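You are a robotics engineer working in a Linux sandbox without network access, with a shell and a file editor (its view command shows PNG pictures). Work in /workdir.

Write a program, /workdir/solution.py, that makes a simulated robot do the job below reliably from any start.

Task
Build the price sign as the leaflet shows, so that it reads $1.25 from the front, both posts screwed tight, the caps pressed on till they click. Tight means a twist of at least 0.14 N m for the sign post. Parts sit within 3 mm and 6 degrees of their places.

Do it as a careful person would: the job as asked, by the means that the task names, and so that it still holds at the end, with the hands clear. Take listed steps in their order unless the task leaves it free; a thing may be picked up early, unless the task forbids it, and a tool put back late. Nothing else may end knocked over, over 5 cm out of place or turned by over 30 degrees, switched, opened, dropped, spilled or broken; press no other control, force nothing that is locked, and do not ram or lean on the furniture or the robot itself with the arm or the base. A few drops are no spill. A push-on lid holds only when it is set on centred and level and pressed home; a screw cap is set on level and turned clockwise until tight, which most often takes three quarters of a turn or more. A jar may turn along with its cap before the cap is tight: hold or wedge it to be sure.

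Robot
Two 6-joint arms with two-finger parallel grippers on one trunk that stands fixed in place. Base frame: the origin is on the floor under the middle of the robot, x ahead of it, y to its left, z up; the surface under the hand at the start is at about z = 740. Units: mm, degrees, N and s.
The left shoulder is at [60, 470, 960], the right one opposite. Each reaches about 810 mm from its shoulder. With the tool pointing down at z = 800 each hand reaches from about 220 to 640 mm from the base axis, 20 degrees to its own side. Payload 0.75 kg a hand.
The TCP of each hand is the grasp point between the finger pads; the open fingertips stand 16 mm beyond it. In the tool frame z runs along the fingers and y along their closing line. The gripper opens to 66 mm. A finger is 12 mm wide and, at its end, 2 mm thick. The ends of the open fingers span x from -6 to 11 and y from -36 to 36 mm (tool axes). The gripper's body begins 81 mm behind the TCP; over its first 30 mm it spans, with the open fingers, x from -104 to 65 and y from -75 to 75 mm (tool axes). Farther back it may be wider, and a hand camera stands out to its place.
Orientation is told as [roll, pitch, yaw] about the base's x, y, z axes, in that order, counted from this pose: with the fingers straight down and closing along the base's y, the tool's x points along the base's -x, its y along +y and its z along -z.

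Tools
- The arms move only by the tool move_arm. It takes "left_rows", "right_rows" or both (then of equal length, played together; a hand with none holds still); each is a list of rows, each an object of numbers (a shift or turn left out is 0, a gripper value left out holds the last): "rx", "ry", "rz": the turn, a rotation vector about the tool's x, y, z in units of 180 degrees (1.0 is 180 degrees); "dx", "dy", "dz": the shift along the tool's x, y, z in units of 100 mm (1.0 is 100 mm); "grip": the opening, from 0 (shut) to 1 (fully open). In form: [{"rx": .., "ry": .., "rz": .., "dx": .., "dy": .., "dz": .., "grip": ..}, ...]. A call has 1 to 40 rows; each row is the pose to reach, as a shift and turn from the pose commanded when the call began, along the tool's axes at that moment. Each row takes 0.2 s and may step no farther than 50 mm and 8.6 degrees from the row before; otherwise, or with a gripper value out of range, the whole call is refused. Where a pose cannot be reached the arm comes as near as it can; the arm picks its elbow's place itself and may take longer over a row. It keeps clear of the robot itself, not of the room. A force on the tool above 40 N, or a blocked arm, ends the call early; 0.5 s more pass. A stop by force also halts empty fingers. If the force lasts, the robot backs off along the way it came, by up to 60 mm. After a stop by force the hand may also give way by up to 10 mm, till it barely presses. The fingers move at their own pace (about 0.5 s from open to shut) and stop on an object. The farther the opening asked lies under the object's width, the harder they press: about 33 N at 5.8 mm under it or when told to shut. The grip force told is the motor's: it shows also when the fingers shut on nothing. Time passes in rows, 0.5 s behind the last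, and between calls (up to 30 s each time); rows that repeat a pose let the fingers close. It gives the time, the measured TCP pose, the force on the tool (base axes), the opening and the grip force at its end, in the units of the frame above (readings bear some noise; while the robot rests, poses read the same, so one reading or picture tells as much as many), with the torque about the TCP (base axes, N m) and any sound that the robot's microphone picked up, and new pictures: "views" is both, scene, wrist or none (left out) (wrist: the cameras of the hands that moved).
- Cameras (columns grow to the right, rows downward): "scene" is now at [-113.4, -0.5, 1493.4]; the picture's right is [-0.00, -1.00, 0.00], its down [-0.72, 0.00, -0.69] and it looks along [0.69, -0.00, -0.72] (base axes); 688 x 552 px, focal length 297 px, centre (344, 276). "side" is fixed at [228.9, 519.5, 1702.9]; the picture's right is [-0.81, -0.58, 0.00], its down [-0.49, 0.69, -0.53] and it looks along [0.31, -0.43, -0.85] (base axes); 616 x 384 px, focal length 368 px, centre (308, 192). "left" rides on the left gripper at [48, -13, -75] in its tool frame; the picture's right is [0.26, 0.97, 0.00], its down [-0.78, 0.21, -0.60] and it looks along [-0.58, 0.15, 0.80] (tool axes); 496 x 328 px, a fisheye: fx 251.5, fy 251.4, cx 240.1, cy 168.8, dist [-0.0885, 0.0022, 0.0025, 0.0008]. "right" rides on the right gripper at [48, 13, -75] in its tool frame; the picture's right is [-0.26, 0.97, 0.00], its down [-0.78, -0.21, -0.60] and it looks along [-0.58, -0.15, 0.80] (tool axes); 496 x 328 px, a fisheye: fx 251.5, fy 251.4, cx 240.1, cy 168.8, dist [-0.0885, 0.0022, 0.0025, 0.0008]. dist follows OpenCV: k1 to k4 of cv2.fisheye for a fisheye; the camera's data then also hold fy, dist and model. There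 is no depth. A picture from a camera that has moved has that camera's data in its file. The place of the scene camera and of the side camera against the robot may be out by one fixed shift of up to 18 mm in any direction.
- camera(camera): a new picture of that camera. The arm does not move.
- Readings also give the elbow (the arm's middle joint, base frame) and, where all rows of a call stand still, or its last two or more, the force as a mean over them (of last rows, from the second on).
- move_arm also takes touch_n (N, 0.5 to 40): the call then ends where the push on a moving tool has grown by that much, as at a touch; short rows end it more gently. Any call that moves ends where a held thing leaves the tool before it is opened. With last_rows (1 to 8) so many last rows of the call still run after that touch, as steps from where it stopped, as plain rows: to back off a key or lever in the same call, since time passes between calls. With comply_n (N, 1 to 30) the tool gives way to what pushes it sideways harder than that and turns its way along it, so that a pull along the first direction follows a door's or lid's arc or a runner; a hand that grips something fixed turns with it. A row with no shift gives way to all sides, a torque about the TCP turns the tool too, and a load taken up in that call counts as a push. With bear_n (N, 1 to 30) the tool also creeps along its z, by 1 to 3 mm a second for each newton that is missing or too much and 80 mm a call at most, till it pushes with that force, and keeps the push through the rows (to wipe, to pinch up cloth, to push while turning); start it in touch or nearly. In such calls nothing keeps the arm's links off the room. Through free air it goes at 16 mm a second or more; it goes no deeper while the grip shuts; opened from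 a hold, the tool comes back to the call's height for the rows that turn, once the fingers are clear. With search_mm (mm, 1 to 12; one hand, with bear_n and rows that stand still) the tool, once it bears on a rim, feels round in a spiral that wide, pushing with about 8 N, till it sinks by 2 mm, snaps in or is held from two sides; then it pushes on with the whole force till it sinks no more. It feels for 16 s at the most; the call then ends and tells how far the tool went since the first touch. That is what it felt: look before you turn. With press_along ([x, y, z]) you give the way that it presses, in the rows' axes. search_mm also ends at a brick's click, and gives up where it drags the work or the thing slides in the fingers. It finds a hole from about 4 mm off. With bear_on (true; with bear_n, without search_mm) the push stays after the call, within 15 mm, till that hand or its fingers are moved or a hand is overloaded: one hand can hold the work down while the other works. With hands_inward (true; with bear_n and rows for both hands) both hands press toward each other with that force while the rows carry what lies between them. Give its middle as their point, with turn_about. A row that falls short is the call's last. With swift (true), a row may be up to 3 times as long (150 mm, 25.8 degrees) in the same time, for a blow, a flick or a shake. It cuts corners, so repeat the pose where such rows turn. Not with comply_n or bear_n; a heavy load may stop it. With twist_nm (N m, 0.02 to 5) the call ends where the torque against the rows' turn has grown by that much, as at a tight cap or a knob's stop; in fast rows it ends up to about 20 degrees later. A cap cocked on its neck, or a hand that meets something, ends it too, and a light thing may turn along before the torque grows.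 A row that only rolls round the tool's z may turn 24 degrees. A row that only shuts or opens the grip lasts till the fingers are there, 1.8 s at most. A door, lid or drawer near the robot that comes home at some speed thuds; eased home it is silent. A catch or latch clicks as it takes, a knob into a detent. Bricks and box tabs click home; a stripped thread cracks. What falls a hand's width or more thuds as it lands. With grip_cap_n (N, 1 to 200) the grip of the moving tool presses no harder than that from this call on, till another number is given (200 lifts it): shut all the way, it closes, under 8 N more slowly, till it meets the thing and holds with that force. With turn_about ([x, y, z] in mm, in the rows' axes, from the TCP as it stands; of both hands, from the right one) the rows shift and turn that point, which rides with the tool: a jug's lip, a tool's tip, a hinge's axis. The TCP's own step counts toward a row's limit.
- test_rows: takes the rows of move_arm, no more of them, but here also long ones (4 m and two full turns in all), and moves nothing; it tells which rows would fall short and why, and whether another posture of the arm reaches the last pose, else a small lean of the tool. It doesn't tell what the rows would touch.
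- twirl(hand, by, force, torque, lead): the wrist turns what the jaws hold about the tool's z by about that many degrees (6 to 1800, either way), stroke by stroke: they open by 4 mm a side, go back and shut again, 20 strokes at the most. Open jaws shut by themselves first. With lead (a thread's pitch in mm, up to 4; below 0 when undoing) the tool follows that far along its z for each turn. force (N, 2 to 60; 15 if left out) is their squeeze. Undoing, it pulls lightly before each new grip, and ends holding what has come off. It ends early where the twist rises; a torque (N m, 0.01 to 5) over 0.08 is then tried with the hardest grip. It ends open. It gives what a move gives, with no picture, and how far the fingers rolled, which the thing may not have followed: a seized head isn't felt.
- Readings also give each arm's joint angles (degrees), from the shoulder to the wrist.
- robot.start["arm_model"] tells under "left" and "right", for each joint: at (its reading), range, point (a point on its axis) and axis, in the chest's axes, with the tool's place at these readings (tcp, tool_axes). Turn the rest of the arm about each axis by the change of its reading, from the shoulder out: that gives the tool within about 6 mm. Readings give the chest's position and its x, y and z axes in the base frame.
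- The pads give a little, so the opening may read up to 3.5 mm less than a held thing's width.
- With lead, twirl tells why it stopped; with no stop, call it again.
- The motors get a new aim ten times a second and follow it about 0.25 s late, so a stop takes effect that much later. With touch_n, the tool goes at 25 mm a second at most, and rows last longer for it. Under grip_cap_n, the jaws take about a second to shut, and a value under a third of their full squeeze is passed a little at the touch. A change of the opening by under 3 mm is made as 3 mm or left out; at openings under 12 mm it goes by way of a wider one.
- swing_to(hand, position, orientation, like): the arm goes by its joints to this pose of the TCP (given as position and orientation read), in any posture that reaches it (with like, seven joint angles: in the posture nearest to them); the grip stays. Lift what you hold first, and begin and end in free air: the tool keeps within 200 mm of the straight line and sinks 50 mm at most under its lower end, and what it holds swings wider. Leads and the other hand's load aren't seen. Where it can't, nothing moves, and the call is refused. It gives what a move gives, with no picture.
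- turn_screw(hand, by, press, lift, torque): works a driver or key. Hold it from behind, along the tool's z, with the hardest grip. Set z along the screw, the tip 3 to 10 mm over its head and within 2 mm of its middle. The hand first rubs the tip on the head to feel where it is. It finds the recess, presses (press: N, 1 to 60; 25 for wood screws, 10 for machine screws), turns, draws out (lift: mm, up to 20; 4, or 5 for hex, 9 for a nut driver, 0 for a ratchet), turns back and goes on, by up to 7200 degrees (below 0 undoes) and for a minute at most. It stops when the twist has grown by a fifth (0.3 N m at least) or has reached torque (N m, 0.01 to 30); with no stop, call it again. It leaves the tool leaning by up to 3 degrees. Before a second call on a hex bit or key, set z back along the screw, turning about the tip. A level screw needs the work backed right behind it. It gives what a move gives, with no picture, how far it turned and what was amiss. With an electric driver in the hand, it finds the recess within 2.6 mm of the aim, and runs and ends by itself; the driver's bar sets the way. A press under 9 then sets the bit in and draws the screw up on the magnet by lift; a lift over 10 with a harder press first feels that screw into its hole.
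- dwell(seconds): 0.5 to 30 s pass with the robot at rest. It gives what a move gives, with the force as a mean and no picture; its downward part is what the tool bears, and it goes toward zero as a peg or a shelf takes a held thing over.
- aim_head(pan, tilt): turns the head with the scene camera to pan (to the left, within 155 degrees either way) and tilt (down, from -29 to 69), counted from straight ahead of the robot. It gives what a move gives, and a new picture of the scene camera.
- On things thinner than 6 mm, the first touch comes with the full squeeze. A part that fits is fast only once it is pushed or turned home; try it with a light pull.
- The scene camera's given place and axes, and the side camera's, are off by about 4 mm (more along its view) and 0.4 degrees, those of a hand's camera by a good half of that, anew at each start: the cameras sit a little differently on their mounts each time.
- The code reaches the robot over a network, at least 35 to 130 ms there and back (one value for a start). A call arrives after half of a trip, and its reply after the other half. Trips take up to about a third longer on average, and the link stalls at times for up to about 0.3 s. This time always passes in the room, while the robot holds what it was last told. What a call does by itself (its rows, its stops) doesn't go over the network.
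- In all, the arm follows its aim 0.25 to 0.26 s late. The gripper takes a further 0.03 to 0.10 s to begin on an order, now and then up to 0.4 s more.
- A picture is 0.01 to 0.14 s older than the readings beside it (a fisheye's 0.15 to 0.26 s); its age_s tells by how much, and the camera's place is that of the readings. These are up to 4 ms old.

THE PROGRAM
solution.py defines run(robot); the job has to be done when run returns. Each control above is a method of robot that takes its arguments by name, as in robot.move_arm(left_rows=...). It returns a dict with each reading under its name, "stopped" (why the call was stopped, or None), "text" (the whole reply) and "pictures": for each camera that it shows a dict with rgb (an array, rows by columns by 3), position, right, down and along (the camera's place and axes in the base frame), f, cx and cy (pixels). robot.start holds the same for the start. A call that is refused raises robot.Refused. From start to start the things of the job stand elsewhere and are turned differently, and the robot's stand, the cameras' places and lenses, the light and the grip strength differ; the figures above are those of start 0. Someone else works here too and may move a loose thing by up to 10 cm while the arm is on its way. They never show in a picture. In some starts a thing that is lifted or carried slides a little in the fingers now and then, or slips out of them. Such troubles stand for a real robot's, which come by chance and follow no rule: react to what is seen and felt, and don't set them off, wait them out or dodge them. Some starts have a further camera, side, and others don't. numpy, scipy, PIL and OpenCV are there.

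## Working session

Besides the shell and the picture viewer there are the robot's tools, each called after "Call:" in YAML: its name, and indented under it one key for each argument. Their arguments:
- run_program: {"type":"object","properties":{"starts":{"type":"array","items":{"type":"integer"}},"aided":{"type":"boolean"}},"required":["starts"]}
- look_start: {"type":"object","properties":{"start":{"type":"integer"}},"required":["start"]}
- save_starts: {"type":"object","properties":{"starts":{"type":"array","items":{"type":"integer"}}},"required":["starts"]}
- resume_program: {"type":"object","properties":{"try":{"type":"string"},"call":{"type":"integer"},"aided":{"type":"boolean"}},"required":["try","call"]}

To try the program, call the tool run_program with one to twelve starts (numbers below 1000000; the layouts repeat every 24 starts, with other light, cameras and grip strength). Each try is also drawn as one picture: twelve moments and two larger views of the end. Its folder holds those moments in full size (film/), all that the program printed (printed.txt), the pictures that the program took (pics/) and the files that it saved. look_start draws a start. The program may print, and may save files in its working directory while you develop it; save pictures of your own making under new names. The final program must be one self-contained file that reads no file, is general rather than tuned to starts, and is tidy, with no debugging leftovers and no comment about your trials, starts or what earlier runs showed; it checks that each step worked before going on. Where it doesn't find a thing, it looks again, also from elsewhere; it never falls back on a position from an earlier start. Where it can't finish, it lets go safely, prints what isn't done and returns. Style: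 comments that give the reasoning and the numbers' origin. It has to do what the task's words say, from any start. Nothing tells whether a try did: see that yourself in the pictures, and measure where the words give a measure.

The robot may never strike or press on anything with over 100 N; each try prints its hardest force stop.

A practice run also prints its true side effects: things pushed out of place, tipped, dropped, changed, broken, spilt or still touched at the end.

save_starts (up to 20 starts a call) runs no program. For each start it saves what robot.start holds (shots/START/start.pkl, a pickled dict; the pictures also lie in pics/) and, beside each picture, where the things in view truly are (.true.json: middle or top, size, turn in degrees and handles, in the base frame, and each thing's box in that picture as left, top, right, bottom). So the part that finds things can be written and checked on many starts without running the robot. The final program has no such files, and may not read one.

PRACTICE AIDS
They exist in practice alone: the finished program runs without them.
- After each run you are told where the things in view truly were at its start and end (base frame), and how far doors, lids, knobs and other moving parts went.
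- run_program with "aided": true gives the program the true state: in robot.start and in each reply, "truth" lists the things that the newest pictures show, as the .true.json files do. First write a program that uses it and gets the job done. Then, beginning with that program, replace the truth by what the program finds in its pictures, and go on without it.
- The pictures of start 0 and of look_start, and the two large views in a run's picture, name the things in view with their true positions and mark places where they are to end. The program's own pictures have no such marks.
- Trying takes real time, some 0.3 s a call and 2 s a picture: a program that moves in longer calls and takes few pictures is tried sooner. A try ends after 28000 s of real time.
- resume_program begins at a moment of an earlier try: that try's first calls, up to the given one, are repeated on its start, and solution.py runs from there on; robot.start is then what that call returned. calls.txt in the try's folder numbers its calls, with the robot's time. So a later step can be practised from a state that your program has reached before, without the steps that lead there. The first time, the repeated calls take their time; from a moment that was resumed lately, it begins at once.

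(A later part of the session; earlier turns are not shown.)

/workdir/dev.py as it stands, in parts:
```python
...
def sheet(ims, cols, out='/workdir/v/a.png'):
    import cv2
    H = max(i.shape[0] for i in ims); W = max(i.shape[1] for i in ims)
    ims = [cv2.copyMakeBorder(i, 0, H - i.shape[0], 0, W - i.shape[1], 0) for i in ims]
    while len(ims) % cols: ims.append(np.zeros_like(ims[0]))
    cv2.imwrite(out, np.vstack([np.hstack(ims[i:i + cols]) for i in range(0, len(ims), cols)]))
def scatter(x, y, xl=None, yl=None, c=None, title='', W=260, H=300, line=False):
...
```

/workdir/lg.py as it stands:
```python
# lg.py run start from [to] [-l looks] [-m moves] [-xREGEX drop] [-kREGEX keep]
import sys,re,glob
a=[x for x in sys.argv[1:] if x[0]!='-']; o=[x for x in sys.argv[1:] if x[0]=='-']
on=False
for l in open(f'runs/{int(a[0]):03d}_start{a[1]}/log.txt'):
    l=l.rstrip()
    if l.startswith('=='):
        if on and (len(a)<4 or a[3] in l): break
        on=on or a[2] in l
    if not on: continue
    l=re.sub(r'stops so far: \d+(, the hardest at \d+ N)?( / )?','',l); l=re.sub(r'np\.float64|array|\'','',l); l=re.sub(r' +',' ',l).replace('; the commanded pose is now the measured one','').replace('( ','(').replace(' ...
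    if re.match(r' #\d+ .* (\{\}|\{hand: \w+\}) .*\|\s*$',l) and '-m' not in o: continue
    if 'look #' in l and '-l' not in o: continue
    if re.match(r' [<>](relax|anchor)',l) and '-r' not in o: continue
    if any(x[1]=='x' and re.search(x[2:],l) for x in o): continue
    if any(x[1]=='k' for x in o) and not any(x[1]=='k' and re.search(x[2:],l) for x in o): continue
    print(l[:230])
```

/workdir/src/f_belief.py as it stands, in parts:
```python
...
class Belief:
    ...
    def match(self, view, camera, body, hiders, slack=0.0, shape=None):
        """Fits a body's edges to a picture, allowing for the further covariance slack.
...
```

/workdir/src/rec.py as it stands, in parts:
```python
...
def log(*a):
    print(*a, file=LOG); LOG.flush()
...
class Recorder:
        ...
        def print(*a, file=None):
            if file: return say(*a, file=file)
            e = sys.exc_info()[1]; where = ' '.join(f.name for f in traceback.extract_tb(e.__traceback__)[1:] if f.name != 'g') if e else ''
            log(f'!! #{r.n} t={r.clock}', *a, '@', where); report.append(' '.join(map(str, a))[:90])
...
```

View /workdir/v/a.png

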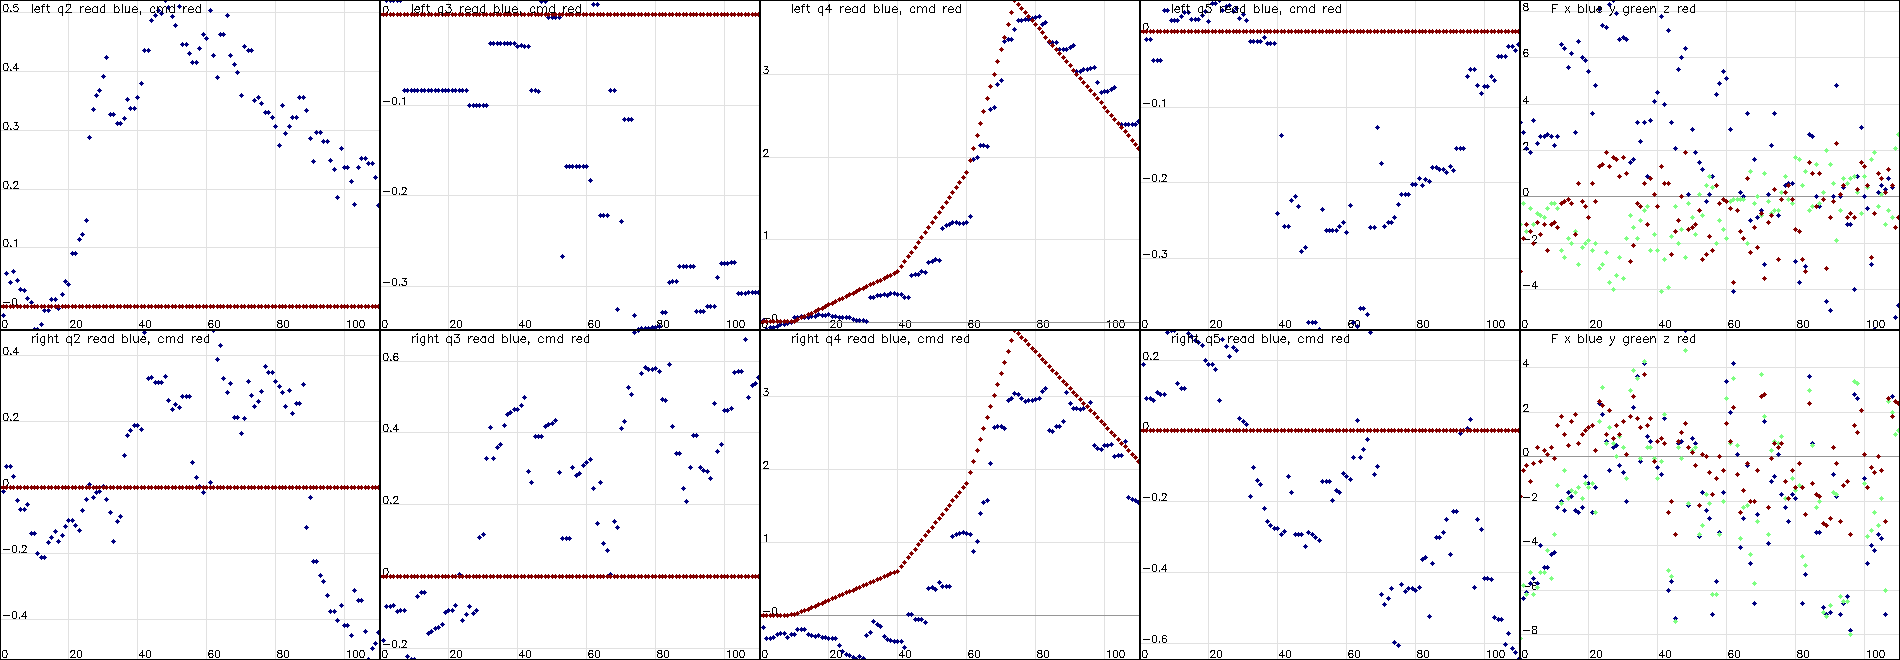

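```bash
cd /workdir && ls runs/016_start45 | head -20; ls -la *.bak src/*.bak old* 2>/dev/null; git log --oneline 2>/dev/null | head -3; f=$(ls runs/016_start45/*.py | head -1); grep -n "def enter" -A32 $f; grep -n "def follow" -A40 $f; python lg.py 16 45 "tile '2'" | head -40
```

```text
calls.txt
ck
dbg
film
film.png
log.pk
log.txt
pics
printed.txt
solution.py
2173:    def enter(self, arm, seat, rim, depth, lean=pose()):
2174-        """Lowers the held part past the rim that is so high above its place, to so many mm below that.
2175-        The arm is so soft that a miss presses with a few newtons only."""
2176-        part = arm.held
2177-        self.check_hold(arm, self.other(arm))
2178-        for aside in DITHER:
2179-            def goal(height):
2180-                return seat.pose(rim + height) @ standing(*aside, z=0) @ lean
2181-
2182-            # Always downward, as a joint that turns back scatters most.
2183-            for height in (5.0, 3.7, 2.4):
2184-                self.slide(arm, self.tool_for(arm, goal(height)), 30)
2185-                ends = carry(inverse(goal(height)) @ part.pose, [(x, 0, 0) for x in seat.ends])
2186-                if np.max(length(ends[:, :2] - [(x, 0) for x in seat.ends])) < 0.5:
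2187-                    break
2188-            self.slide(arm, self.tool_for(arm, goal(-depth)), 20, free=False)
2189-            self.check_hold(arm, self.other(arm))
2190-            if seat.heights(part).max() < rim - 0.4 * depth:
2191-                return
2192-            self.slide(arm, self.tool_for(arm, goal(8)), 40, free=False)
2193-            self.check_hold(arm, self.other(arm))
2194-        raise Stuck("the %s does not go in" % part.kind)
2195-
2196-    def leave(self, arm, seat, opening, back):
2197-        part = arm.held
2198-        self.relax(arm)
2199-        self.let_go(arm, opening)
2200-        self.rest_in(part, seat)
2201-        self.back_off(arm, back)
2202-
2203-    def rest_in(self, part, seat):
2204-        """The part has been let go in its seat, where it may have stuck on the way down."""
2205-        self.belief.put(part, seat.parent, seat.place, sigmas((0.6, 0.6, 3.0), (1.5, 1.5, 0 if part.kind in ROUND else 1.0)))
--
2665:    def enter(self, arm, seat, rim, depth, *a):
2666-        SEAT[:] = [seat]; log(f' >enter #{self.robot.n} t={self.robot.clock}', arm.hand, arm.held.kind, rim, depth)
2667-        try: return enter0(self, arm, seat, rim, depth, *a)
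2668-        finally: SEAT.clear()
2669-    Room.study, Room.picture, Fitting.enter = study, picture, enter
2670-    def wrap_it(f, name):
2671-        def g(self, a, *x, **k):
2672-            out = f(self, a, *x, **k)
2673-            if SEAT and a.held: log(f'     {name} #{self.robot.n}', f2(SEAT[0].miss(a.held)), 'sd', f2(np.sqrt(np.diag(self.belief.doubt(a.held, SEAT[0].parent)))[:3]) if name != 'slide' else '', 'F', self.reply[a.hand + '_contact_force'], 'w', a.opening)
2674-            return out
2675-        return g
2676-    for name, cls in (('slide', Rig), ('check_hold', Handling)): setattr(cls, name, wrap_it(getattr(cls, name), name))
2677-    trace(Siting, 'pull', lambda R, b, st, sp: (int(sp[0, 0]), st[0], st[-1], len(st)), lambda R, o, b, st, sp: (o, state_of(b.pose)))
2678-    trace(Finding, 'search', None, lambda R, o, b, v, c: (b.kind, o, truth_of(R, b) if o else ''))
2679-    trace(Finding, 'peer', lambda R, p, *a: p)
2680-    trace(Finding, 'read_tiles', None, lambda R, o, r: {k: (t.place[0, 3].round(), t.place[1, 3].round()) for k, t in o.items()})
2681-    trace(Handling, 'take', lambda R, a, p, g: (a.hand, p.kind, g.point, g.yaw, g.pitch, truth_of(R, p)), lambda R, o, a, p, g: (a.opening, f2(gap(pose(), p.place @ g.place))))
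2682-    trace(Handling, 'set_down', lambda R, a, g, p: (a.hand, a.held.kind, state_of(p)))
2683-    trace(Handling, 'clasp', None, lambda R, o, a, g, w: (w, a.opening, R.reply[a.hand + '_grasp_force']))
2684-    trace(Building, 'roll', None, lambda R, o, a, to, **k: (round(to), a.q[5].round(1), o, a.pose[:3, 3], a.opening))
2685-    trace(Building, 'foot_grip', None, lambda R, o, p: (o[0].hand, o[1].yaw, o[1].pitch, truth_of(R, p), dict((k.kind, round(v)) for k, v in R.turned.items() if k is p)))
2686-    trace(Fitting, 'watch', None, lambda R, o, w, t, p: (R.other(w).pose[:3, 3] - p, R.other(w).pose[:3, 2]))
2687-    trace(Fitting, 'is_home', None, lambda R, o, p, s: (p.kind, o, f2(s.miss(p)), truth_of(R, p)))
2688-    trace(Fitting, 'press', lambda R, a, f: (a.hand, f, a.pose[:3, 3], R.reply[a.hand + '_contact_force']), lambda R, o, a, f: (o, a.pose[:3, 3]))
2689-    trace(Fitting, 'press_on', lambda R, p, x, f: (p.kind, x, f))
2690-    trace(Rig, 'relax', lambda R, a: (a.hand, a.q, 'F', R.reply[a.hand + '_contact_force'], 'T', R.reply[a.hand + '_torque'], 'w', a.opening))
2691-    trace(Rig, 'anchor', lambda R, a: (a.hand, a.q), lambda R, o, a: a.q)
2692-    trace(Job, 'get_clear', lambda R: [(b.kind, b.pose[:3, 3].round()) for b in R.bodies if b.lost])
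2693-SEAT, KEEP_BELIEFS, RESUME = [], True, None
2694-def dev_main(limit=1400, tries=3, skip=(), last=None):
2695-    def run(robot):
2696-        global TRIES, print
2697-        TRIES = tries; dev_patch(); r = Recorder(robot, RESUME[0] if RESUME else 0, limit); report = []; say = print
975:    def follow(self, arm, path, speed, opening=None, push=None, free=True, **options):
976-        """Goes along joint postures at about speed mm/s, easing in and out. The command leads each joint
977-        by its sag and by its friction in the direction it moves, so that the arm arrives where asked.
978-        push is a force that the tool is to exert on the way; only free moves teach about the friction."""
979-        hand, path = arm.hand, np.array([arm.q, *path])
980-        poses = [forward(hand, q) for q in path]
981-        steps = np.array([gap(A, B) for A, B in zip(poses, poses[1:])])
982-        # In rows of 0.2 s; a degree counts as 5 mm, which keeps the turns within the rows' limit.
983-        rows = np.r_[0, np.cumsum(np.maximum(length(steps[:, :3]), 5 * length(steps[:, 3:])) + 1e-6)] / (0.2 * speed)
984-        count = int(np.ceil(rows[-1] + min(rows[-1], 2.0)))
985-        ease = np.minimum(np.arange(count) + 1, np.arange(count, 0, -1)).clip(max=3)
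986-        way = np.array([np.interp(np.cumsum(ease) / ease.sum() * rows[-1], rows, column) for column in path.T]).T
987-        commanded = joints(hand, arm.command)
988-        lead = arm.lags.mean(0) if commanded is None else np.clip(commanded - arm.q - sag(hand, arm.q), *arm.lags)
989-        at, heading, commands = arm.q.copy(), np.zeros(6), []
990-        for q in way:
991-            # Starting a joint scatters it by 0.12 degrees, so for less it is left alone.
992-            moves = (np.abs(q - at) > 0.12) | (np.sign(q - at) * heading > 0)
993-            heading, at = np.where(moves, np.sign(q - at), heading), np.where(moves, q, at)
994-            lead = np.where(moves, np.where(heading > 0, arm.lags[1], arm.lags[0]), lead)
995-            commands.append(forward(hand, at + sag(hand, at) + lead + (0 if push is None else give(hand, at, push))))
996-        stopped = self.play(arm, in_steps(arm.command, commands), opening, **options)
997-        miss = (at - arm.q) * np.abs(heading)
998-        if free and not stopped and np.abs(miss).max() < 2.0:
999-            # Half of a miss is the scatter of single moves; a quarter holds for the other direction too.
1000-            arm.lags = arm.lags + miss * np.where([heading < 0, heading > 0], 0.5, 0.25)
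1001-            half = np.clip(np.diff(arm.lags, axis=0) / 2, 0.5 * FRICTION, 2 * FRICTION)
1002-            arm.lags = np.clip(arm.lags.mean(0), -2.5, 2.5) + half * [[-1], [1]]
1003-        return stopped
1004-
1005-    def line(self, arm, goal, start=None, step=12.0):
1006-        """Postures along the straight way to a true tool pose, or None if one is out of reach."""
1007-        start = arm.pose if start is None else start
1008-        way = gap(start, goal)
1009-        count = int(max(length(way[:3]), 3 * length(way[3:])) / step) + 1
1010-        path = [arm.aim(between(start, goal, (i + 1) / count)) for i in range(count)]
1011-        return None if any(reserve(q) < -6 or q is None for q in path) else path
1012-
1013-    def slide(self, arm, goal, speed=60.0, opening=None, **options):
1014-        path = self.line(arm, goal)
1015-        if path is None:
```

```bash
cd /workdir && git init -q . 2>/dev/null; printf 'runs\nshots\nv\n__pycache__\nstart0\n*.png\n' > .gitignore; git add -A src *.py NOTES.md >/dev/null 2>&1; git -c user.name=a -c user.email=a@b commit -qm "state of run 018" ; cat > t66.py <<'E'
from dev import *; import re,collections
T=[]
for d in sorted(glob.glob('runs/016_*')):
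    s=int(d.split('start')[1]); ev=[]; ent=None
    for l in open(d+'/log.txt'):
        m=re.match(r' >enter #(\d+) t=\S+ (\w+) (.*) (\S+) (\S+)$',l)
        if m: ent=dict(hand=m[2],kind=m[3],rim=float(m[4]),depth=float(m[5])); ev=[]
        m=re.match(r'     (\w+) #(\d+) \[(.*?)\]',l)
        if m:
            ev.append((m[1],np.array(m[3].split(),float)))
            if m[1]=='check_hold' and len(ev)>2 and ev[-2][0]==ev[-3][0]=='slide':
                T.append(dict(s=s,**ent,before=ev[-3][1],last=ev[-2][1],seen=ev[-1][1],ok=ev[-1][1][2]<ent['rim']-.4*ent['depth']))
ims=[]
for kinds in (('tile','point tile'),('grooved rail',),('cap',)):
    U=[t for t in T if t['kind'] in kinds]; ok=np.array([t['ok'] for t in U]); print(kinds,len(U),ok.sum())
    for key in ('before','seen'):
        P=np.array([t[key] for t in U]); ims.append(scatter(P[:,0],P[:,1],(-3,3),(-3,3),ok,f'{kinds[0]} {key} x,y',W=330,H=300))
    P=np.array([t['seen'] for t in U]); r=U[0]['rim']; ims.append(scatter(P[:,0],P[:,2]-r,(-3,3),(-8,4),ok,'seen x,z',W=330,H=300)); ims.append(scatter(P[:,1],P[:,2]-r,(-3,3),(-8,4),ok,'seen y,z',W=330,H=300))
sheet(ims,4)
E
python t66.py
```

```text
('tile', 'point tile') 94 56
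('grooved rail',) 30 10
('cap',) 28 6bash: git: command not found
```

View /workdir/v/a.png

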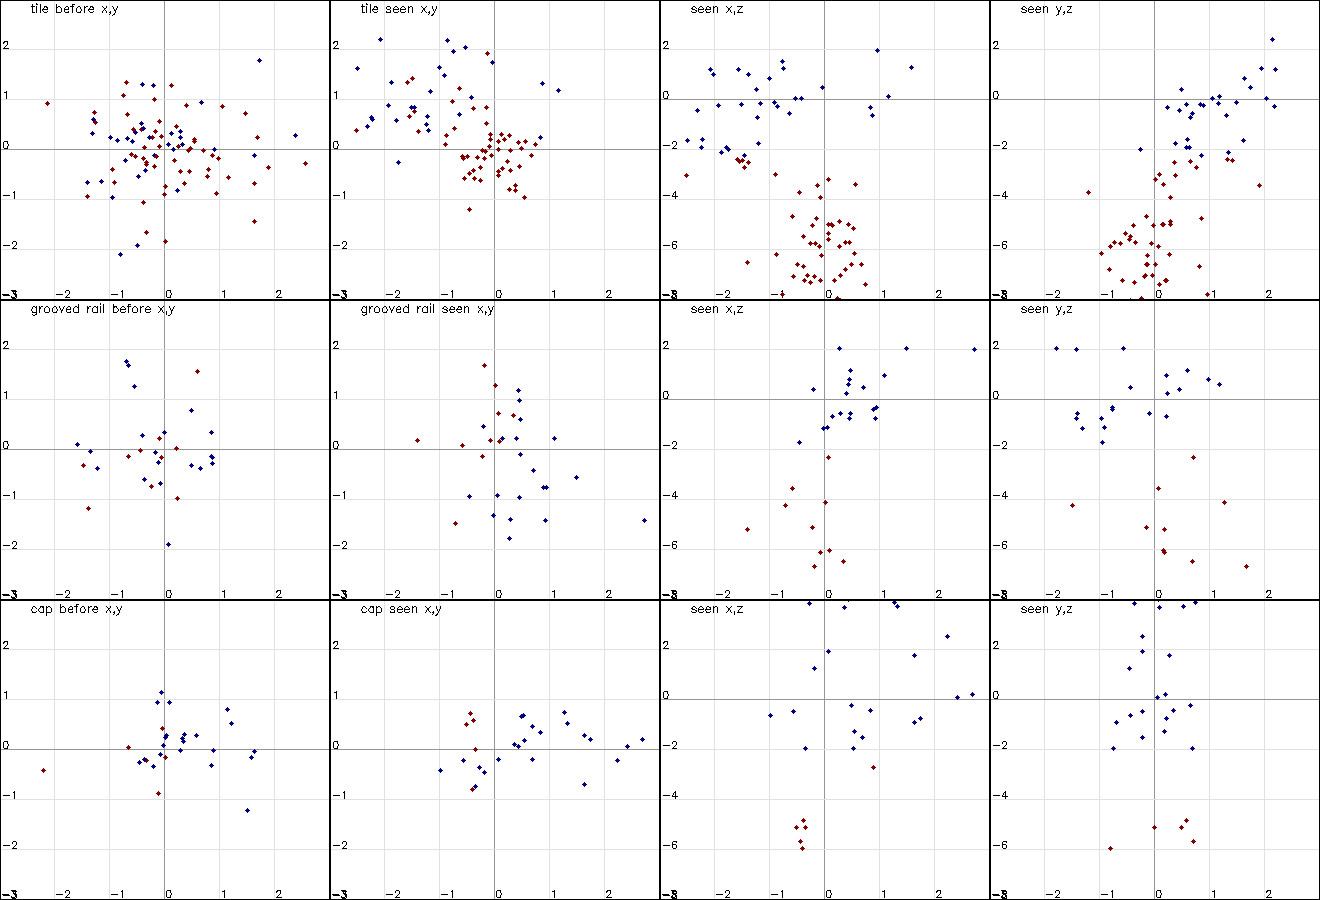

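```bash
cd /workdir && mkdir -p bak && cp -r src bak/src018; for s in 48 49 50 51 52 53 54 55 56 57 58 59; do grep -E "^!!|stopped|heard" runs/018_start$s/log.txt | grep -v "twist_nm" | grep -v "does not go in" | sed -E 's/ +/ /g; s/stops so far.*//' | cut -c1-260 | sed "s/^/$s /"; done
```

```text
48  #83 t=140.0 move_arm left {} -> p[309.0, 163.4, 769.5] F[-0.8, 0.5, -0.1] T[0.07, -0.02, -0.05] w0.0 | stopped in row 5 (left hand): the held thing left the tool; the commanded pose is now the measured one
48 !! #90 t=148.3 bringing the base within reach: the base is not where it was @ <lambda> place_base pull confirm
48  #112 t=185.5 move_arm left {} -> p[262.4, 196.6, 771.6] F[-1.7, 1.9, -0.6] T[-0.21, -0.11, 0.07] w0.0 | stopped in row 3 (left hand): the held thing left the tool; the commanded pose is now the measured one
48 !! #119 t=193.7 bringing the base within reach: the base is not where it was @ <lambda> place_base pull confirm
48  <roll #239 t=386.8 (-164, np.float64(-36.8), 'stopped in row 10 (left hand): the torque grew by the amount asked; the commanded pose is now the measured one', array([471.94, 99.29, 848.28]), 11.8)
48  <roll #250 t=399.0 (-164, np.float64(141.5), 'stopped in row 3 (left hand): the torque grew by the amount asked; the commanded pose is now the measured one', array([470.75, 100.63, 848.16]), 11.8)
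48  <roll #369 t=566.1 (-164, np.float64(79.7), 'stopped in row 5 (left hand): the torque grew by the amount asked; the commanded pose is now the measured one', array([268.45, 205.12, 848.52]), 12.0)
48  <roll #389 t=596.3 (-164, np.float64(-32.5), 'stopped in row 11 (left hand): the torque grew by the amount asked; the commanded pose is now the measured one', array([265.84, 202.05, 849.08]), 11.9)
48  <roll #409 t=626.4 (-164, np.float64(143.9), 'stopped in row 3 (left hand): the torque grew by the amount asked; the commanded pose is now the measured one', array([259.6 , 210.8 , 849.14]), 11.8)
48  <roll #420 t=638.2 (-164, np.float64(77.5), 'stopped in row 5 (left hand): the torque grew by the amount asked; the commanded pose is now the measured one', array([262.07, 210.28, 849.88]), 12.0)
49  <roll #228 t=337.0 (-164, np.float64(15.3), 'stopped in row 9 (left hand): the torque grew by the amount asked; the commanded pose is now the measured one', array([464.07, 80.62, 847.53]), 11.5)
49  <roll #238 t=347.7 (-164, np.float64(143.2), 'stopped in row 3 (left hand): the torque grew by the amount asked; the commanded pose is now the measured one', array([463.17, 81.27, 848.82]), 11.5)
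49  <roll #326 t=468.8 (-164, np.float64(-14.1), 'stopped in row 9 (left hand): the torque grew by the amount asked; the commanded pose is now the measured one', array([280.19, 213.17, 849.12]), 11.8)
49  <roll #346 t=497.2 (-164, np.float64(129.5), 'stopped in row 3 (left hand): the torque grew by the amount asked; the commanded pose is now the measured one', array([280.42, 216.2 , 848.81]), 11.5)
49  <roll #356 t=507.0 (-164, np.float64(99.4), 'stopped in row 4 (left hand): the torque grew by the amount asked; the commanded pose is now the measured one', array([280.46, 214.48, 850.14]), 11.5)
49  stopped = self.play(arm, in_steps(arm.command, commands), opening, **options)
50  #69 t=118.4 move_arm left {} -> p[425.3, 122.6, 771.5] F[10.4, -9.2, 0.9] T[0.28, 0.32, -0.08] w7.4 | stopped in row 5 (left hand): the force on the tool passed its limit at 40 N (the readings are from after the stop); the commanded pose is now the measured o
50  <roll #244 t=369.7 (-164, np.float64(21.5), 'stopped in row 8 (left hand): the torque grew by the amount asked; the commanded pose is now the measured one', array([461.37, 98.29, 848.76]), 11.5)
50  <roll #255 t=381.6 (-164, np.float64(135.3), 'stopped in row 3 (left hand): the torque grew by the amount asked; the commanded pose is now the measured one', array([460.63, 98.29, 849.63]), 11.5)
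50  <roll #362 t=534.6 (-164, np.float64(-96.5), 'stopped in row 14 (left hand): the torque grew by the amount asked; the commanded pose is now the measured one', array([247.99, 159.49, 848.34]), 11.4)
50  <roll #373 t=547.9 (-164, np.float64(145.7), 'stopped in row 3 (left hand): the torque grew by the amount asked; the commanded pose is now the measured one', array([243.82, 159.77, 846.2 ]), 11.5)
50 !! #1264 t=1629.3 the tile '5': the tile ran into something @ slot_tile bring
50 !! #1275 t=1641.9 the tile '5': the tile ran into something @ slot_tile bring
50  #1780 t=2225.6 move_arm left {} -> p[459.4, 94.0, 910.0] F[7.6, -6.7, 24.7] T[0.15, 0.33, 0.03] w18.2 | heard: snap
50  #1830 t=2281.7 move_arm left {} -> p[244.6, 152.3, 909.5] F[1.6, -3.0, 16.0] T[0.21, 0.09, 0.01] w17.9 | heard: snap
51 !! #72 t=120.7 bringing the base within reach: something is no longer where it was @ <lambda> place_base
51  <roll #228 t=338.2 (-164, np.float64(-1.0), 'stopped in row 9 (left hand): the torque grew by the amount asked; the commanded pose is now the measured one', array([458.89, 82.73, 848.88]), 11.7)
51  <roll #237 t=347.6 (-164, np.float64(149.5), 'stopped in row 3 (left hand): the torque grew by the amount asked; the commanded pose is now the measured one', array([458.04, 85.35, 848.6 ]), 11.5)
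51  <roll #325 t=470.7 (-164, np.float64(8.9), 'stopped in row 8 (left hand): the torque grew by the amount asked; the commanded pose is now the measured one', array([270.57, 201.55, 849.05]), 11.7)
51  <roll #336 t=482.9 (-164, np.float64(125.7), 'stopped in row 3 (left hand): the torque grew by the amount asked; the commanded pose is now the measured one', array([269.57, 205.29, 849.46]), 11.7)
52  <roll #196 t=319.7 (-164, np.float64(20.9), 'stopped in row 9 (left hand): the torque grew by the amount asked; the commanded pose is now the measured one', array([468.85, 130.29, 852.01]), 11.8)
52  <roll #206 t=331.0 (-164, np.float64(145.6), 'stopped in row 3 (left hand): the torque grew by the amount asked; the commanded pose is now the measured one', array([466.66, 132.85, 848.19]), 11.8)
52  <roll #310 t=488.7 (-164, np.float64(64.7), 'stopped in row 5 (left hand): the torque grew by the amount asked; the commanded pose is now the measured one', array([252.75, 219.45, 849.87]), 11.5)
52  <roll #321 t=499.8 (-164, np.float64(151.4), 'stopped in row 2 (left hand): the torque grew by the amount asked; the commanded pose is now the measured one', array([252.81, 221.89, 849.25]), 11.8)
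52  #1000 t=1332.1 move_arm right {} -> p[396.8, 161.4, 930.1] F[1.5, 3.3, 0.4] T[0.14, 0.01, -0.02] w34.8 | stopped in row 3 (right hand): the force on the tool passed its limit at 40 N (the readings are from after the stop); the commanded pose is now the measur
52  #1006 t=1341.7 move_arm right {} -> p[394.9, 151.0, 923.5] F[4.5, 9.4, 5.1] T[0.24, -0.04, -0.02] w34.8 | stopped in row 3 (right hand): the force on the tool passed its limit at 40 N (the readings are from after the stop); the commanded pose is now the measu
52  #1032 t=1372.1 move_arm right {} -> p[398.8, 153.8, 926.2] F[1.9, 3.3, 1.8] T[0.17, -0.03, -0.04] w34.8 | stopped in row 4 (right hand): the force on the tool passed its limit at 40 N (the readings are from after the stop); the commanded pose is now the measu
52  #1051 t=1402.8 move_arm right {} -> p[399.4, 156.8, 929.3] F[9.4, 17.2, 12.5] T[0.12, -0.09, -0.05] w34.8 | stopped in row 3 (right hand): the force on the tool passed its limit at 40 N (the readings are from after the stop); the commanded pose is now the mea
52  #1054 t=1406.3 move_arm right {} -> p[399.3, 150.8, 925.4] F[4.1, 7.1, 5.7] T[0.24, -0.05, -0.05] w34.8 | stopped in row 3 (right hand): the force on the tool passed its limit at 40 N (the readings are from after the stop); the commanded pose is now the measu
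52  #1057 t=1409.9 move_arm right {} -> p[396.3, 151.5, 924.1] F[1.3, 2.5, 2.2] T[-0.08, 0.12, 0.05] w34.8 | stopped in row 2 (right hand): the force on the tool passed its limit at 40 N (the readings are from after the stop); the commanded pose is now the measur
52  #1607 t=2043.0 move_arm left {} -> p[463.3, 124.3, 912.9] F[-0.1, -1.0, 27.0] T[0.13, 0.07, -0.03] w18.7 | heard: snap
52  #1671 t=2112.9 move_arm left {} -> p[252.6, 209.2, 912.7] F[-0.9, -1.5, 20.8] T[-0.01, 0.09, -0.03] w19.0 | heard: snap
53  #28 t=54.4 move_arm left {} -> p[405.9, 207.5, 775.1] F[5.7, -5.3, -0.6] T[-0.13, 0.2, 0.04] w7.4 | stopped in row 5 (left hand): the force on the tool passed its limit at 40 N (the readings are from after the stop); the commanded pose is now the measured one
53  #47 t=78.0 move_arm left {} -> p[429.3, 189.7, 775.3] F[3.3, -3.6, -0.3] T[-0.3, 0.14, -0.05] w7.4 | stopped in row 5 (left hand): the force on the tool passed its limit at 40 N (the readings are from after the stop); the commanded pose is now the measured on
53  #64 t=99.1 move_arm left {} -> p[446.0, 171.4, 775.2] F[7.5, -7.1, 0.7] T[0.28, 0.32, 0.15] w7.4 | stopped in row 5 (left hand): the force on the tool passed its limit at 40 N (the readings are from after the stop); the commanded pose is now the measured one
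53  <roll #243 t=368.4 (-164, np.float64(2.0), 'stopped in row 9 (left hand): the torque grew by the amount asked; the commanded pose is now the measured one', array([476.43, 117.86, 848.01]), 11.5)
53  <roll #253 t=379.7 (-164, np.float64(153.1), 'stopped in row 2 (left hand): the torque grew by the amount asked; the commanded pose is now the measured one', array([474.62, 121.15, 846.7 ]), 11.7)
53  <roll #339 t=510.4 (-164, np.float64(-58.2), 'stopped in row 11 (left hand): the torque grew by the amount asked; the commanded pose is now the measured one', array([258.8 , 174.29, 849.21]), 11.5)
53  <roll #350 t=522.7 (-164, np.float64(149.8), 'stopped in row 3 (left hand): the torque grew by the amount asked; the commanded pose is now the measured one', array([257.85, 176.05, 848.82]), 11.7)
54  <roll #146 t=253.1 (-164, np.float64(13.6), 'stopped in row 8 (left hand): the torque grew by the amount asked; the commanded pose is now the measured one', array([450.26, 96.31, 849.28]), 11.5)
54  <roll #155 t=262.6 (-164, np.float64(154.7), 'stopped in row 2 (left hand): the torque grew by the amount asked; the commanded pose is now the measured one', array([449.15, 97.48, 847.77]), 11.8)
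54  <roll #237 t=389.5 (-164, np.float64(18.5), 'stopped in row 8 (left hand): the torque grew by the amount asked; the commanded pose is now the measured one', array([247.08, 192.31, 849.37]), 11.5)
54  <roll #248 t=402.2 (-164, np.float64(100.2), 'stopped in row 4 (left hand): the torque grew by the amount asked; the commanded pose is now the measured one', array([247.07, 194.28, 850.31]), 11.5)
54  #1718 t=2119.5 move_arm left {} -> p[446.4, 103.8, 910.3] F[5.5, -5.1, 17.9] T[0.11, 0.21, -0.03] w18.3 | heard: snap
54  #1773 t=2178.3 move_arm left {} -> p[243.4, 199.0, 913.1] F[5.0, -7.3, 21.9] T[0.32, 0.11, -0.03] w18.9 | heard: snap
55  <roll #232 t=344.5 (-164, np.float64(-1.1), 'stopped in row 10 (left hand): the torque grew by the amount asked; the commanded pose is now the measured one', array([469.24, 92.16, 848.49]), 11.8)
55  <roll #243 t=357.2 (-164, np.float64(148.2), 'stopped in row 3 (left hand): the torque grew by the amount asked; the commanded pose is now the measured one', array([467.93, 93.28, 847.63]), 11.8)
55  <roll #329 t=486.4 (-164, np.float64(-109.7), 'stopped in row 14 (left hand): the torque grew by the amount asked; the commanded pose is now the measured one', array([256.53, 170.07, 850.08]), 11.8)
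55  <roll #340 t=502.2 (-164, np.float64(41.7), 'stopped in row 6 (left hand): the torque grew by the amount asked; the commanded pose is now the measured one', array([247.26, 173.52, 849.86]), 7.6)
55  <roll #351 t=517.1 (-164, np.float64(13.8), 'stopped in row 8 (left hand): the torque grew by the amount asked; the commanded pose is now the measured one', array([256.09, 172.12, 849.98]), 11.8)
55  <roll #361 t=528.7 (-164, np.float64(134.6), 'stopped in row 3 (left hand): the torque grew by the amount asked; the commanded pose is now the measured one', array([256.13, 172.23, 847.87]), 11.5)
55 !! #399 t=597.5 the tile rail: the tile rail is not where it was @ hang_rail fetch_for fetch relocate take close_in confirm
55  #604 t=848.2 move_arm right {} -> p[352.4, -172.8, 786.4] F[1.5, 2.5, -0.4] T[-0.01, -0.03, 0.04] w0.0 | stopped in row 6 (right hand): the held thing left the tool; the commanded pose is now the measured one
55 !! #605 t=849.1 bringing the grooved rail within reach: the grooved rail has slipped out @ gather_rail relocate take check_hold
55  #629 t=890.2 move_arm right {} -> p[361.7, -131.5, 838.7] F[2.4, 2.8, 0.4] T[-0.08, 0.16, -0.02] w0.0 | stopped in row 8 (right hand): the held thing left the tool; the commanded pose is now the measured one
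55 !! #630 t=891.0 bringing the grooved rail within reach: the right arm was stopped: stopped in row 8 (right hand): the held thing left the tool; the commanded pose is now the measured one @ gather_rail relocate set_down travel
56  #82 t=129.9 move_arm left {} -> p[541.9, 103.9, 778.1] F[-3.1, 2.9, -0.8] T[-0.35, 0.15, -0.04] w7.4 | stopped in row 6 (left hand): the arm was blocked; the commanded pose is now the measured one
56  <roll #287 t=442.5 (-164, np.float64(17.4), 'stopped in row 9 (left hand): the torque grew by the amount asked; the commanded pose is now the measured one', array([461.84, 114.07, 848.8 ]), 11.5)
56  <roll #298 t=454.0 (-164, np.float64(141.4), 'stopped in row 3 (left hand): the torque grew by the amount asked; the commanded pose is now the measured one', array([460.02, 116.76, 850.3 ]), 11.5)
56  <roll #386 t=585.2 (-164, np.float64(-73.3), 'stopped in row 13 (left hand): the torque grew by the amount asked; the commanded pose is now the measured one', array([253.77, 209.63, 848.26]), 11.5)
56  <roll #396 t=596.2 (-164, np.float64(134.4), 'stopped in row 3 (left hand): the torque grew by the amount asked; the commanded pose is now the measured one', array([253.95, 211.98, 849.35]), 11.5)
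56 !! #787 t=1078.1 the tile '.': a straight move is out of reach @ slot_tile enter enter steer slide
56 !! #793 t=1083.8 the tile '.': a pose is out of the right arm's reach @ slot_tile bring approach travel
56 !! #799 t=1089.3 the tile '.': a pose is out of the right arm's reach @ slot_tile bring approach travel
56 !! #805 t=1094.4 the tile '.': a pose is out of the right arm's reach @ slot_tile bring approach travel
57  <roll #243 t=375.1 (-164, np.float64(18.2), 'stopped in row 9 (left hand): the torque grew by the amount asked; the commanded pose is now the measured one', array([456.25, 78.36, 849.44]), 11.6)
57  <roll #254 t=386.6 (-164, np.float64(144.6), 'stopped in row 3 (left hand): the torque grew by the amount asked; the commanded pose is now the measured one', array([456.17, 78.7 , 847.66]), 11.6)
57  <roll #349 t=517.6 (-164, np.float64(-59.1), 'stopped in row 11 (left hand): the torque grew by the amount asked; the commanded pose is now the measured one', array([266.91, 200.14, 850.9 ]), 11.8)
57  <roll #360 t=529.3 (-164, np.float64(114.5), 'stopped in row 3 (left hand): the torque grew by the amount asked; the commanded pose is now the measured one', array([268.28, 203.44, 848.8 ]), 11.8)
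57  #1710 t=2023.0 move_arm left {} -> p[454.2, 83.6, 909.2] F[8.0, -6.7, 27.7] T[-0.2, -0.36, -0.05] w18.8 | heard: snap
57  #1757 t=2075.5 move_arm left {} -> p[268.3, 202.9, 910.5] F[1.4, -3.3, 23.4] T[0.11, 0.1, 0.02] w18.7 | heard: snap
57 !! #1857 t=2182.4 the header card: the header card does not sit in its place @ slot_header settle
57 !! #2038 t=2356.9 the foot card: no grip on the foot card suits @ slot_foot_card fetch_for fetch
58  <roll #138 t=230.2 (-164, np.float64(-84.0), 'stopped in row 12 (left hand): the torque grew by the amount asked; the commanded pose is now the measured one', array([459.91, 80.21, 848.26]), 11.5)
58  <roll #148 t=241.1 (-164, np.float64(151.3), 'stopped in row 3 (left hand): the torque grew by the amount asked; the commanded pose is now the measured one', array([461.1 , 83.95, 849.08]), 11.5)
58  <roll #241 t=372.9 (-164, np.float64(-82.1), 'stopped in row 12 (left hand): the torque grew by the amount asked; the commanded pose is now the measured one', array([245.78, 151.86, 848.91]), 11.5)
58  <roll #251 t=384.8 (-164, np.float64(126.0), 'stopped in row 3 (left hand): the torque grew by the amount asked; the commanded pose is now the measured one', array([244.6 , 151.72, 849.31]), 11.7)
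58  #1378 t=1699.4 move_arm left {} -> p[458.3, 87.2, 910.7] F[-0.1, -0.3, 20.5] T[-0.22, -0.09, -0.02] w19.1 | heard: snap
58  #1431 t=1758.4 move_arm left {} -> p[244.7, 153.0, 912.5] F[2.4, -4.5, 24.7] T[0.34, 0.09, -0.05] w18.8 | heard: snap
59  <roll #214 t=337.4 (-164, np.float64(-82.6), 'stopped in row 13 (left hand): the torque grew by the amount asked; the commanded pose is now the measured one', array([474.54, 110.75, 848.53]), 11.5)
59  <roll #225 t=350.2 (-164, np.float64(154.9), 'stopped in row 2 (left hand): the torque grew by the amount asked; the commanded pose is now the measured one', array([476.45, 113.03, 849.46]), 11.8)
59  <roll #316 t=482.1 (-164, np.float64(8.8), 'stopped in row 8 (left hand): the torque grew by the amount asked; the commanded pose is now the measured one', array([272.92, 206.57, 849.25]), 11.5)
59  <roll #327 t=494.5 (-164, np.float64(141.0), 'stopped in row 3 (left hand): the torque grew by the amount asked; the commanded pose is now the measured one', array([272.02, 208.54, 847.74]), 11.5)
```

```bash
cd /workdir && python lg.py 18 55 "grooved rail within" "tile '$" -l -m | cut -c1-200 | head -50; python lg.py 18 48 "bringing the base" -m | cut -c1-200
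```

```text
== bringing the grooved rail within reach #592 t=827.2 cpu=99
 >take #592 t=827.2 (right, grooved rail, ([0., 0., 11.]), 0, 0, est [352.2 -177. 751.2] true@592 [352.0, -173.0, 751.0] yaw 110.0 tilt 0)
 look #595 r: rack 0.99/39 d0.4, Grail 0.93/266 d0.8, base 0.69/114 d0.7
 look #598 r: Grail 0.91/259 d0.7, base 0.49/60 d0.1
 <clasp #603 t=845.6 (grooved rail, 21.6, 33.5)
 #604 t=848.2 move_arm right {} -> p[352.4, -172.8, 786.4] F[1.5, 2.5, -0.4] T[-0.01, -0.03, 0.04] w0.0 | stopped in row 6 (right hand): the held thing left the tool
!! #605 t=849.1 bringing the grooved rail within reach: the grooved rail has slipped out @ gather_rail relocate take check_hold
 >get_clear #605 t=849.1 []
 look #608 l: base 1.00/164 d0.3, Trail 0.73/289 d0.5, cap 1.00/18 d0.4, post 0.92/84 d0.1
 look #609 r: rack 0.91/69 d0.5, tile 0.98/21 d0.5
 <search #609 t=852.3 (grooved rail, False, )
 <search #609 t=852.3 (grooved rail, False, )
 <search #612 t=864.4 (grooved rail, True, est [361. -173.5 751.1] true@612 [361.0, -170.0, 751.0] yaw 108.0 tilt 0)
 >peer #612 t=864.4 [361.01 -173.47 740. ]
 look #615 r: rack 0.88/85 d1.2, Grail 0.98/233 d0.4
 >take #615 t=870.8 (right, grooved rail, ([0., 0., 11.]), 0, 0, est [360.8 -173.3 751.1] true@615 [361.0, -170.0, 751.0] yaw 108.0 tilt 0)
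 look #618 r: base 0.74/127 d0.9, rack 0.99/62 d0.5, Trail 0.99/18 d0.2, Grail 0.94/224 d0.9, post 1.00/15 d0.7
 look #621 r: rack 0.98/32 d0.0, Grail 0.93/224 d0.8, base 0.56/74 d0.4
 <clasp #625 t=883.8 (grooved rail, 21.6, 33.0)
 look #628 r: rack 0.94/26 d0.4, Grail* 0.94/187 d1.1, base 0.53/52 d0.3
 <take #628 t=886.8 (21.6, [2.35 0.48 0.55 1.08 0.24 0.02])
 >set_down #628 t=886.8 (right, grooved rail, ([300., -40., -60.]))
 #629 t=890.2 move_arm right {} -> p[361.7, -131.5, 838.7] F[2.4, 2.8, 0.4] T[-0.08, 0.16, -0.02] w0.0 | stopped in row 8 (right hand): the held thing left the tool
!! #630 t=891.0 bringing the grooved rail within reach: the right arm was stopped: stopped in row 8 (right hand): the held thing left the tool @ gather_rail relocate set_down travel
 >get_clear #630 t=891.0 []
 look #633 l: Trail 0.99/146 d0.9, post 0.98/57 d0.4
 look #634 r: base 0.87/28 d0.5, rack 0.90/183 d0.5, Trail 0.81/35 d0.6, tile 0.97/45 d0.6, tile 0.97/47 d0.1, tile 0.97/47 d0.1, tile 0.95/41 d0.1, tile 0.87/29 d0.1, post 0.74/69 d0.1
 <search #634 t=894.2 (grooved rail, False, )
 <search #634 t=894.2 (grooved rail, True, est [370.8 -81.7 751.2])
 >peer #634 t=894.2 [370.81 -81.71 740. ]
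 look #637 r: rack 0.93/120 d0.6, Trail 0.85/107 d1.2, tile 1.00/34 d0.1, pt 0.99/31 d0.1, Grail 0.46/226 d1.2
 >peer #637 t=902.9 [370.81 -81.71 740. ]
 look #641 l: base 1.00/124 d1.6, Trail 0.96/240 d0.5, post 0.94/63 d0.1, Grail 0.44/237 d8.1
 >peer #641 t=911.4 [370.81 -81.71 740. ]
 look #645 r: base 1.00/62 d1.0, Trail 0.85/118 d0.7, post 0.78/66 d0.3, Grail 0.42/188 d2.7
 <search #645 t=920.2 (grooved rail, True, est [362.3 -148.5 751.2] true@645 [362.0, -144.0, 751.0] yaw 83.0 tilt 0)
 >peer #645 t=920.2 [362.35 -148.54 740. ]
 look #648 r: base 0.90/64 d0.8, Trail 0.86/100 d0.4, Grail 0.98/184 d0.2, post 0.70/39 d0.1
 >take #648 t=926.7 (right, grooved rail, ([0., 0., 11.]), 0, 0, est [362.4 -148.6 751.2] true@648 [362.0, -144.0, 751.0] yaw 83.0 tilt 0)
 look #651 r: base 0.76/128 d0.2, rack 0.96/99 d1.0, Trail 0.93/79 d0.2, Grail 0.92/238 d1.5, tile 0.93/35 d0.1, post 0.95/32 d0.4
 look #654 r: base 0.71/106 d0.4, rack 0.83/75 d0.3, Grail 0.93/223 d1.2, tile 1.00/23 d0.1, post 0.93/15 d0.0
 <clasp #658 t=940.8 (grooved rail, 21.6, 32.8)
 look #661 r: base 0.72/58 d0.1, rack 0.87/84 d0.6, Grail* 0.88/190 d0.7, tile 1.00/27 d0.3
 <take #661 t=943.8 (21.6, [0.26 0.38 -1.55 0.76 -0.07 0.28])
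 >set_down #661 t=943.8 (right, grooved rail, ([300., -40., -60.]))
 look #664 r: Grail* 0.79/194 d0.6, base 0.64/23 d0.2
 look #670 r: base 0.86/43 d0.8, Grail 0.72/234 d0.5
== bringing the base within reach #27 t=50.7 cpu=22
 >take #27 t=50.7 (left, tile rail, ([0., 0., 11.]), 180, 0, est [348.1 67.2 750.2] true@27 [343.0, 66.0, 750.0] yaw 88.0 tilt 0)
 <clasp #36 t=71.2 (tile rail, 21.6, 20.7)
 <take #39 t=74.2 (21.6, [0.99 -0.41 -1.02 0.34 -0.04 -0.30])
 >set_down #39 t=74.2 (left, tile rail, ([300., -20., 105.]))
 >pull #48 t=86.2 (0, ([590.2, 110.99, -66.31]), ([369.55, 147.37, -27.5 ]), 14)
 <clasp #58 t=101.1 (stud, 7.4, 21.2)
 <pull #70 t=118.3 (True, ([532.36, 56.58, -36.53]))
 >pull #70 t=118.3 (0, ([532.36, 56.58, -36.53]), ([365.54, 132.59, -26.14]), 9)
 <clasp #78 t=131.1 (stud, 7.2, 20.9)
 #83 t=140.0 move_arm left {} -> p[309.0, 163.4, 769.5] F[-0.8, 0.5, -0.1] T[0.07, -0.02, -0.05] w0.0 | stopped in row 5 (left hand): the held thing left the tool
!! #90 t=148.3 bringing the base within reach: the base is not where it was @ <lambda> place_base pull confirm
 >get_clear #90 t=148.3 []
 <search #93 t=150.3 (base, False, )
 <search #93 t=150.3 (base, False, )
 <search #95 t=160.4 (base, True, est [439.7 98.3 754.5] true@95 [432.0, 97.0, 755.0] yaw -28.0 tilt 0)
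 >peer #95 t=160.4 [439.7 98.28 740. ]
 >pull #98 t=166.1 (0, ([438.97, 96.93, -27.75]), ([368.19, 136.08, -26.58]), 5)
 <clasp #108 t=179.3 (stud, 7.2, 21.0)
 #112 t=185.5 move_arm left {} -> p[262.4, 196.6, 771.6] F[-1.7, 1.9, -0.6] T[-0.21, -0.11, 0.07] w0.0 | stopped in row 3 (left hand): the held thing left the tool
!! #119 t=193.7 bringing the base within reach: the base is not where it was @ <lambda> place_base pull confirm
 >get_clear #119 t=193.7 []
 <search #122 t=196.0 (base, False, )
 <search #122 t=196.0 (base, False, )
 <search #124 t=206.2 (base, True, est [388.1 125. 754.5] true@124 [382.0, 124.0, 755.0] yaw -27.0 tilt 0)
 >peer #124 t=206.2 [388.12 125.03 740. ]
 >pull #127 t=211.7 (1, ([388.02, 124.18, -26.83]), ([366.35, 134.39, -26.49]), 2)
 <clasp #136 t=224.5 (stud, 7.2, 20.8)
 <pull #144 t=234.7 (True, ([365.82, 135.21, -25.83]))
```

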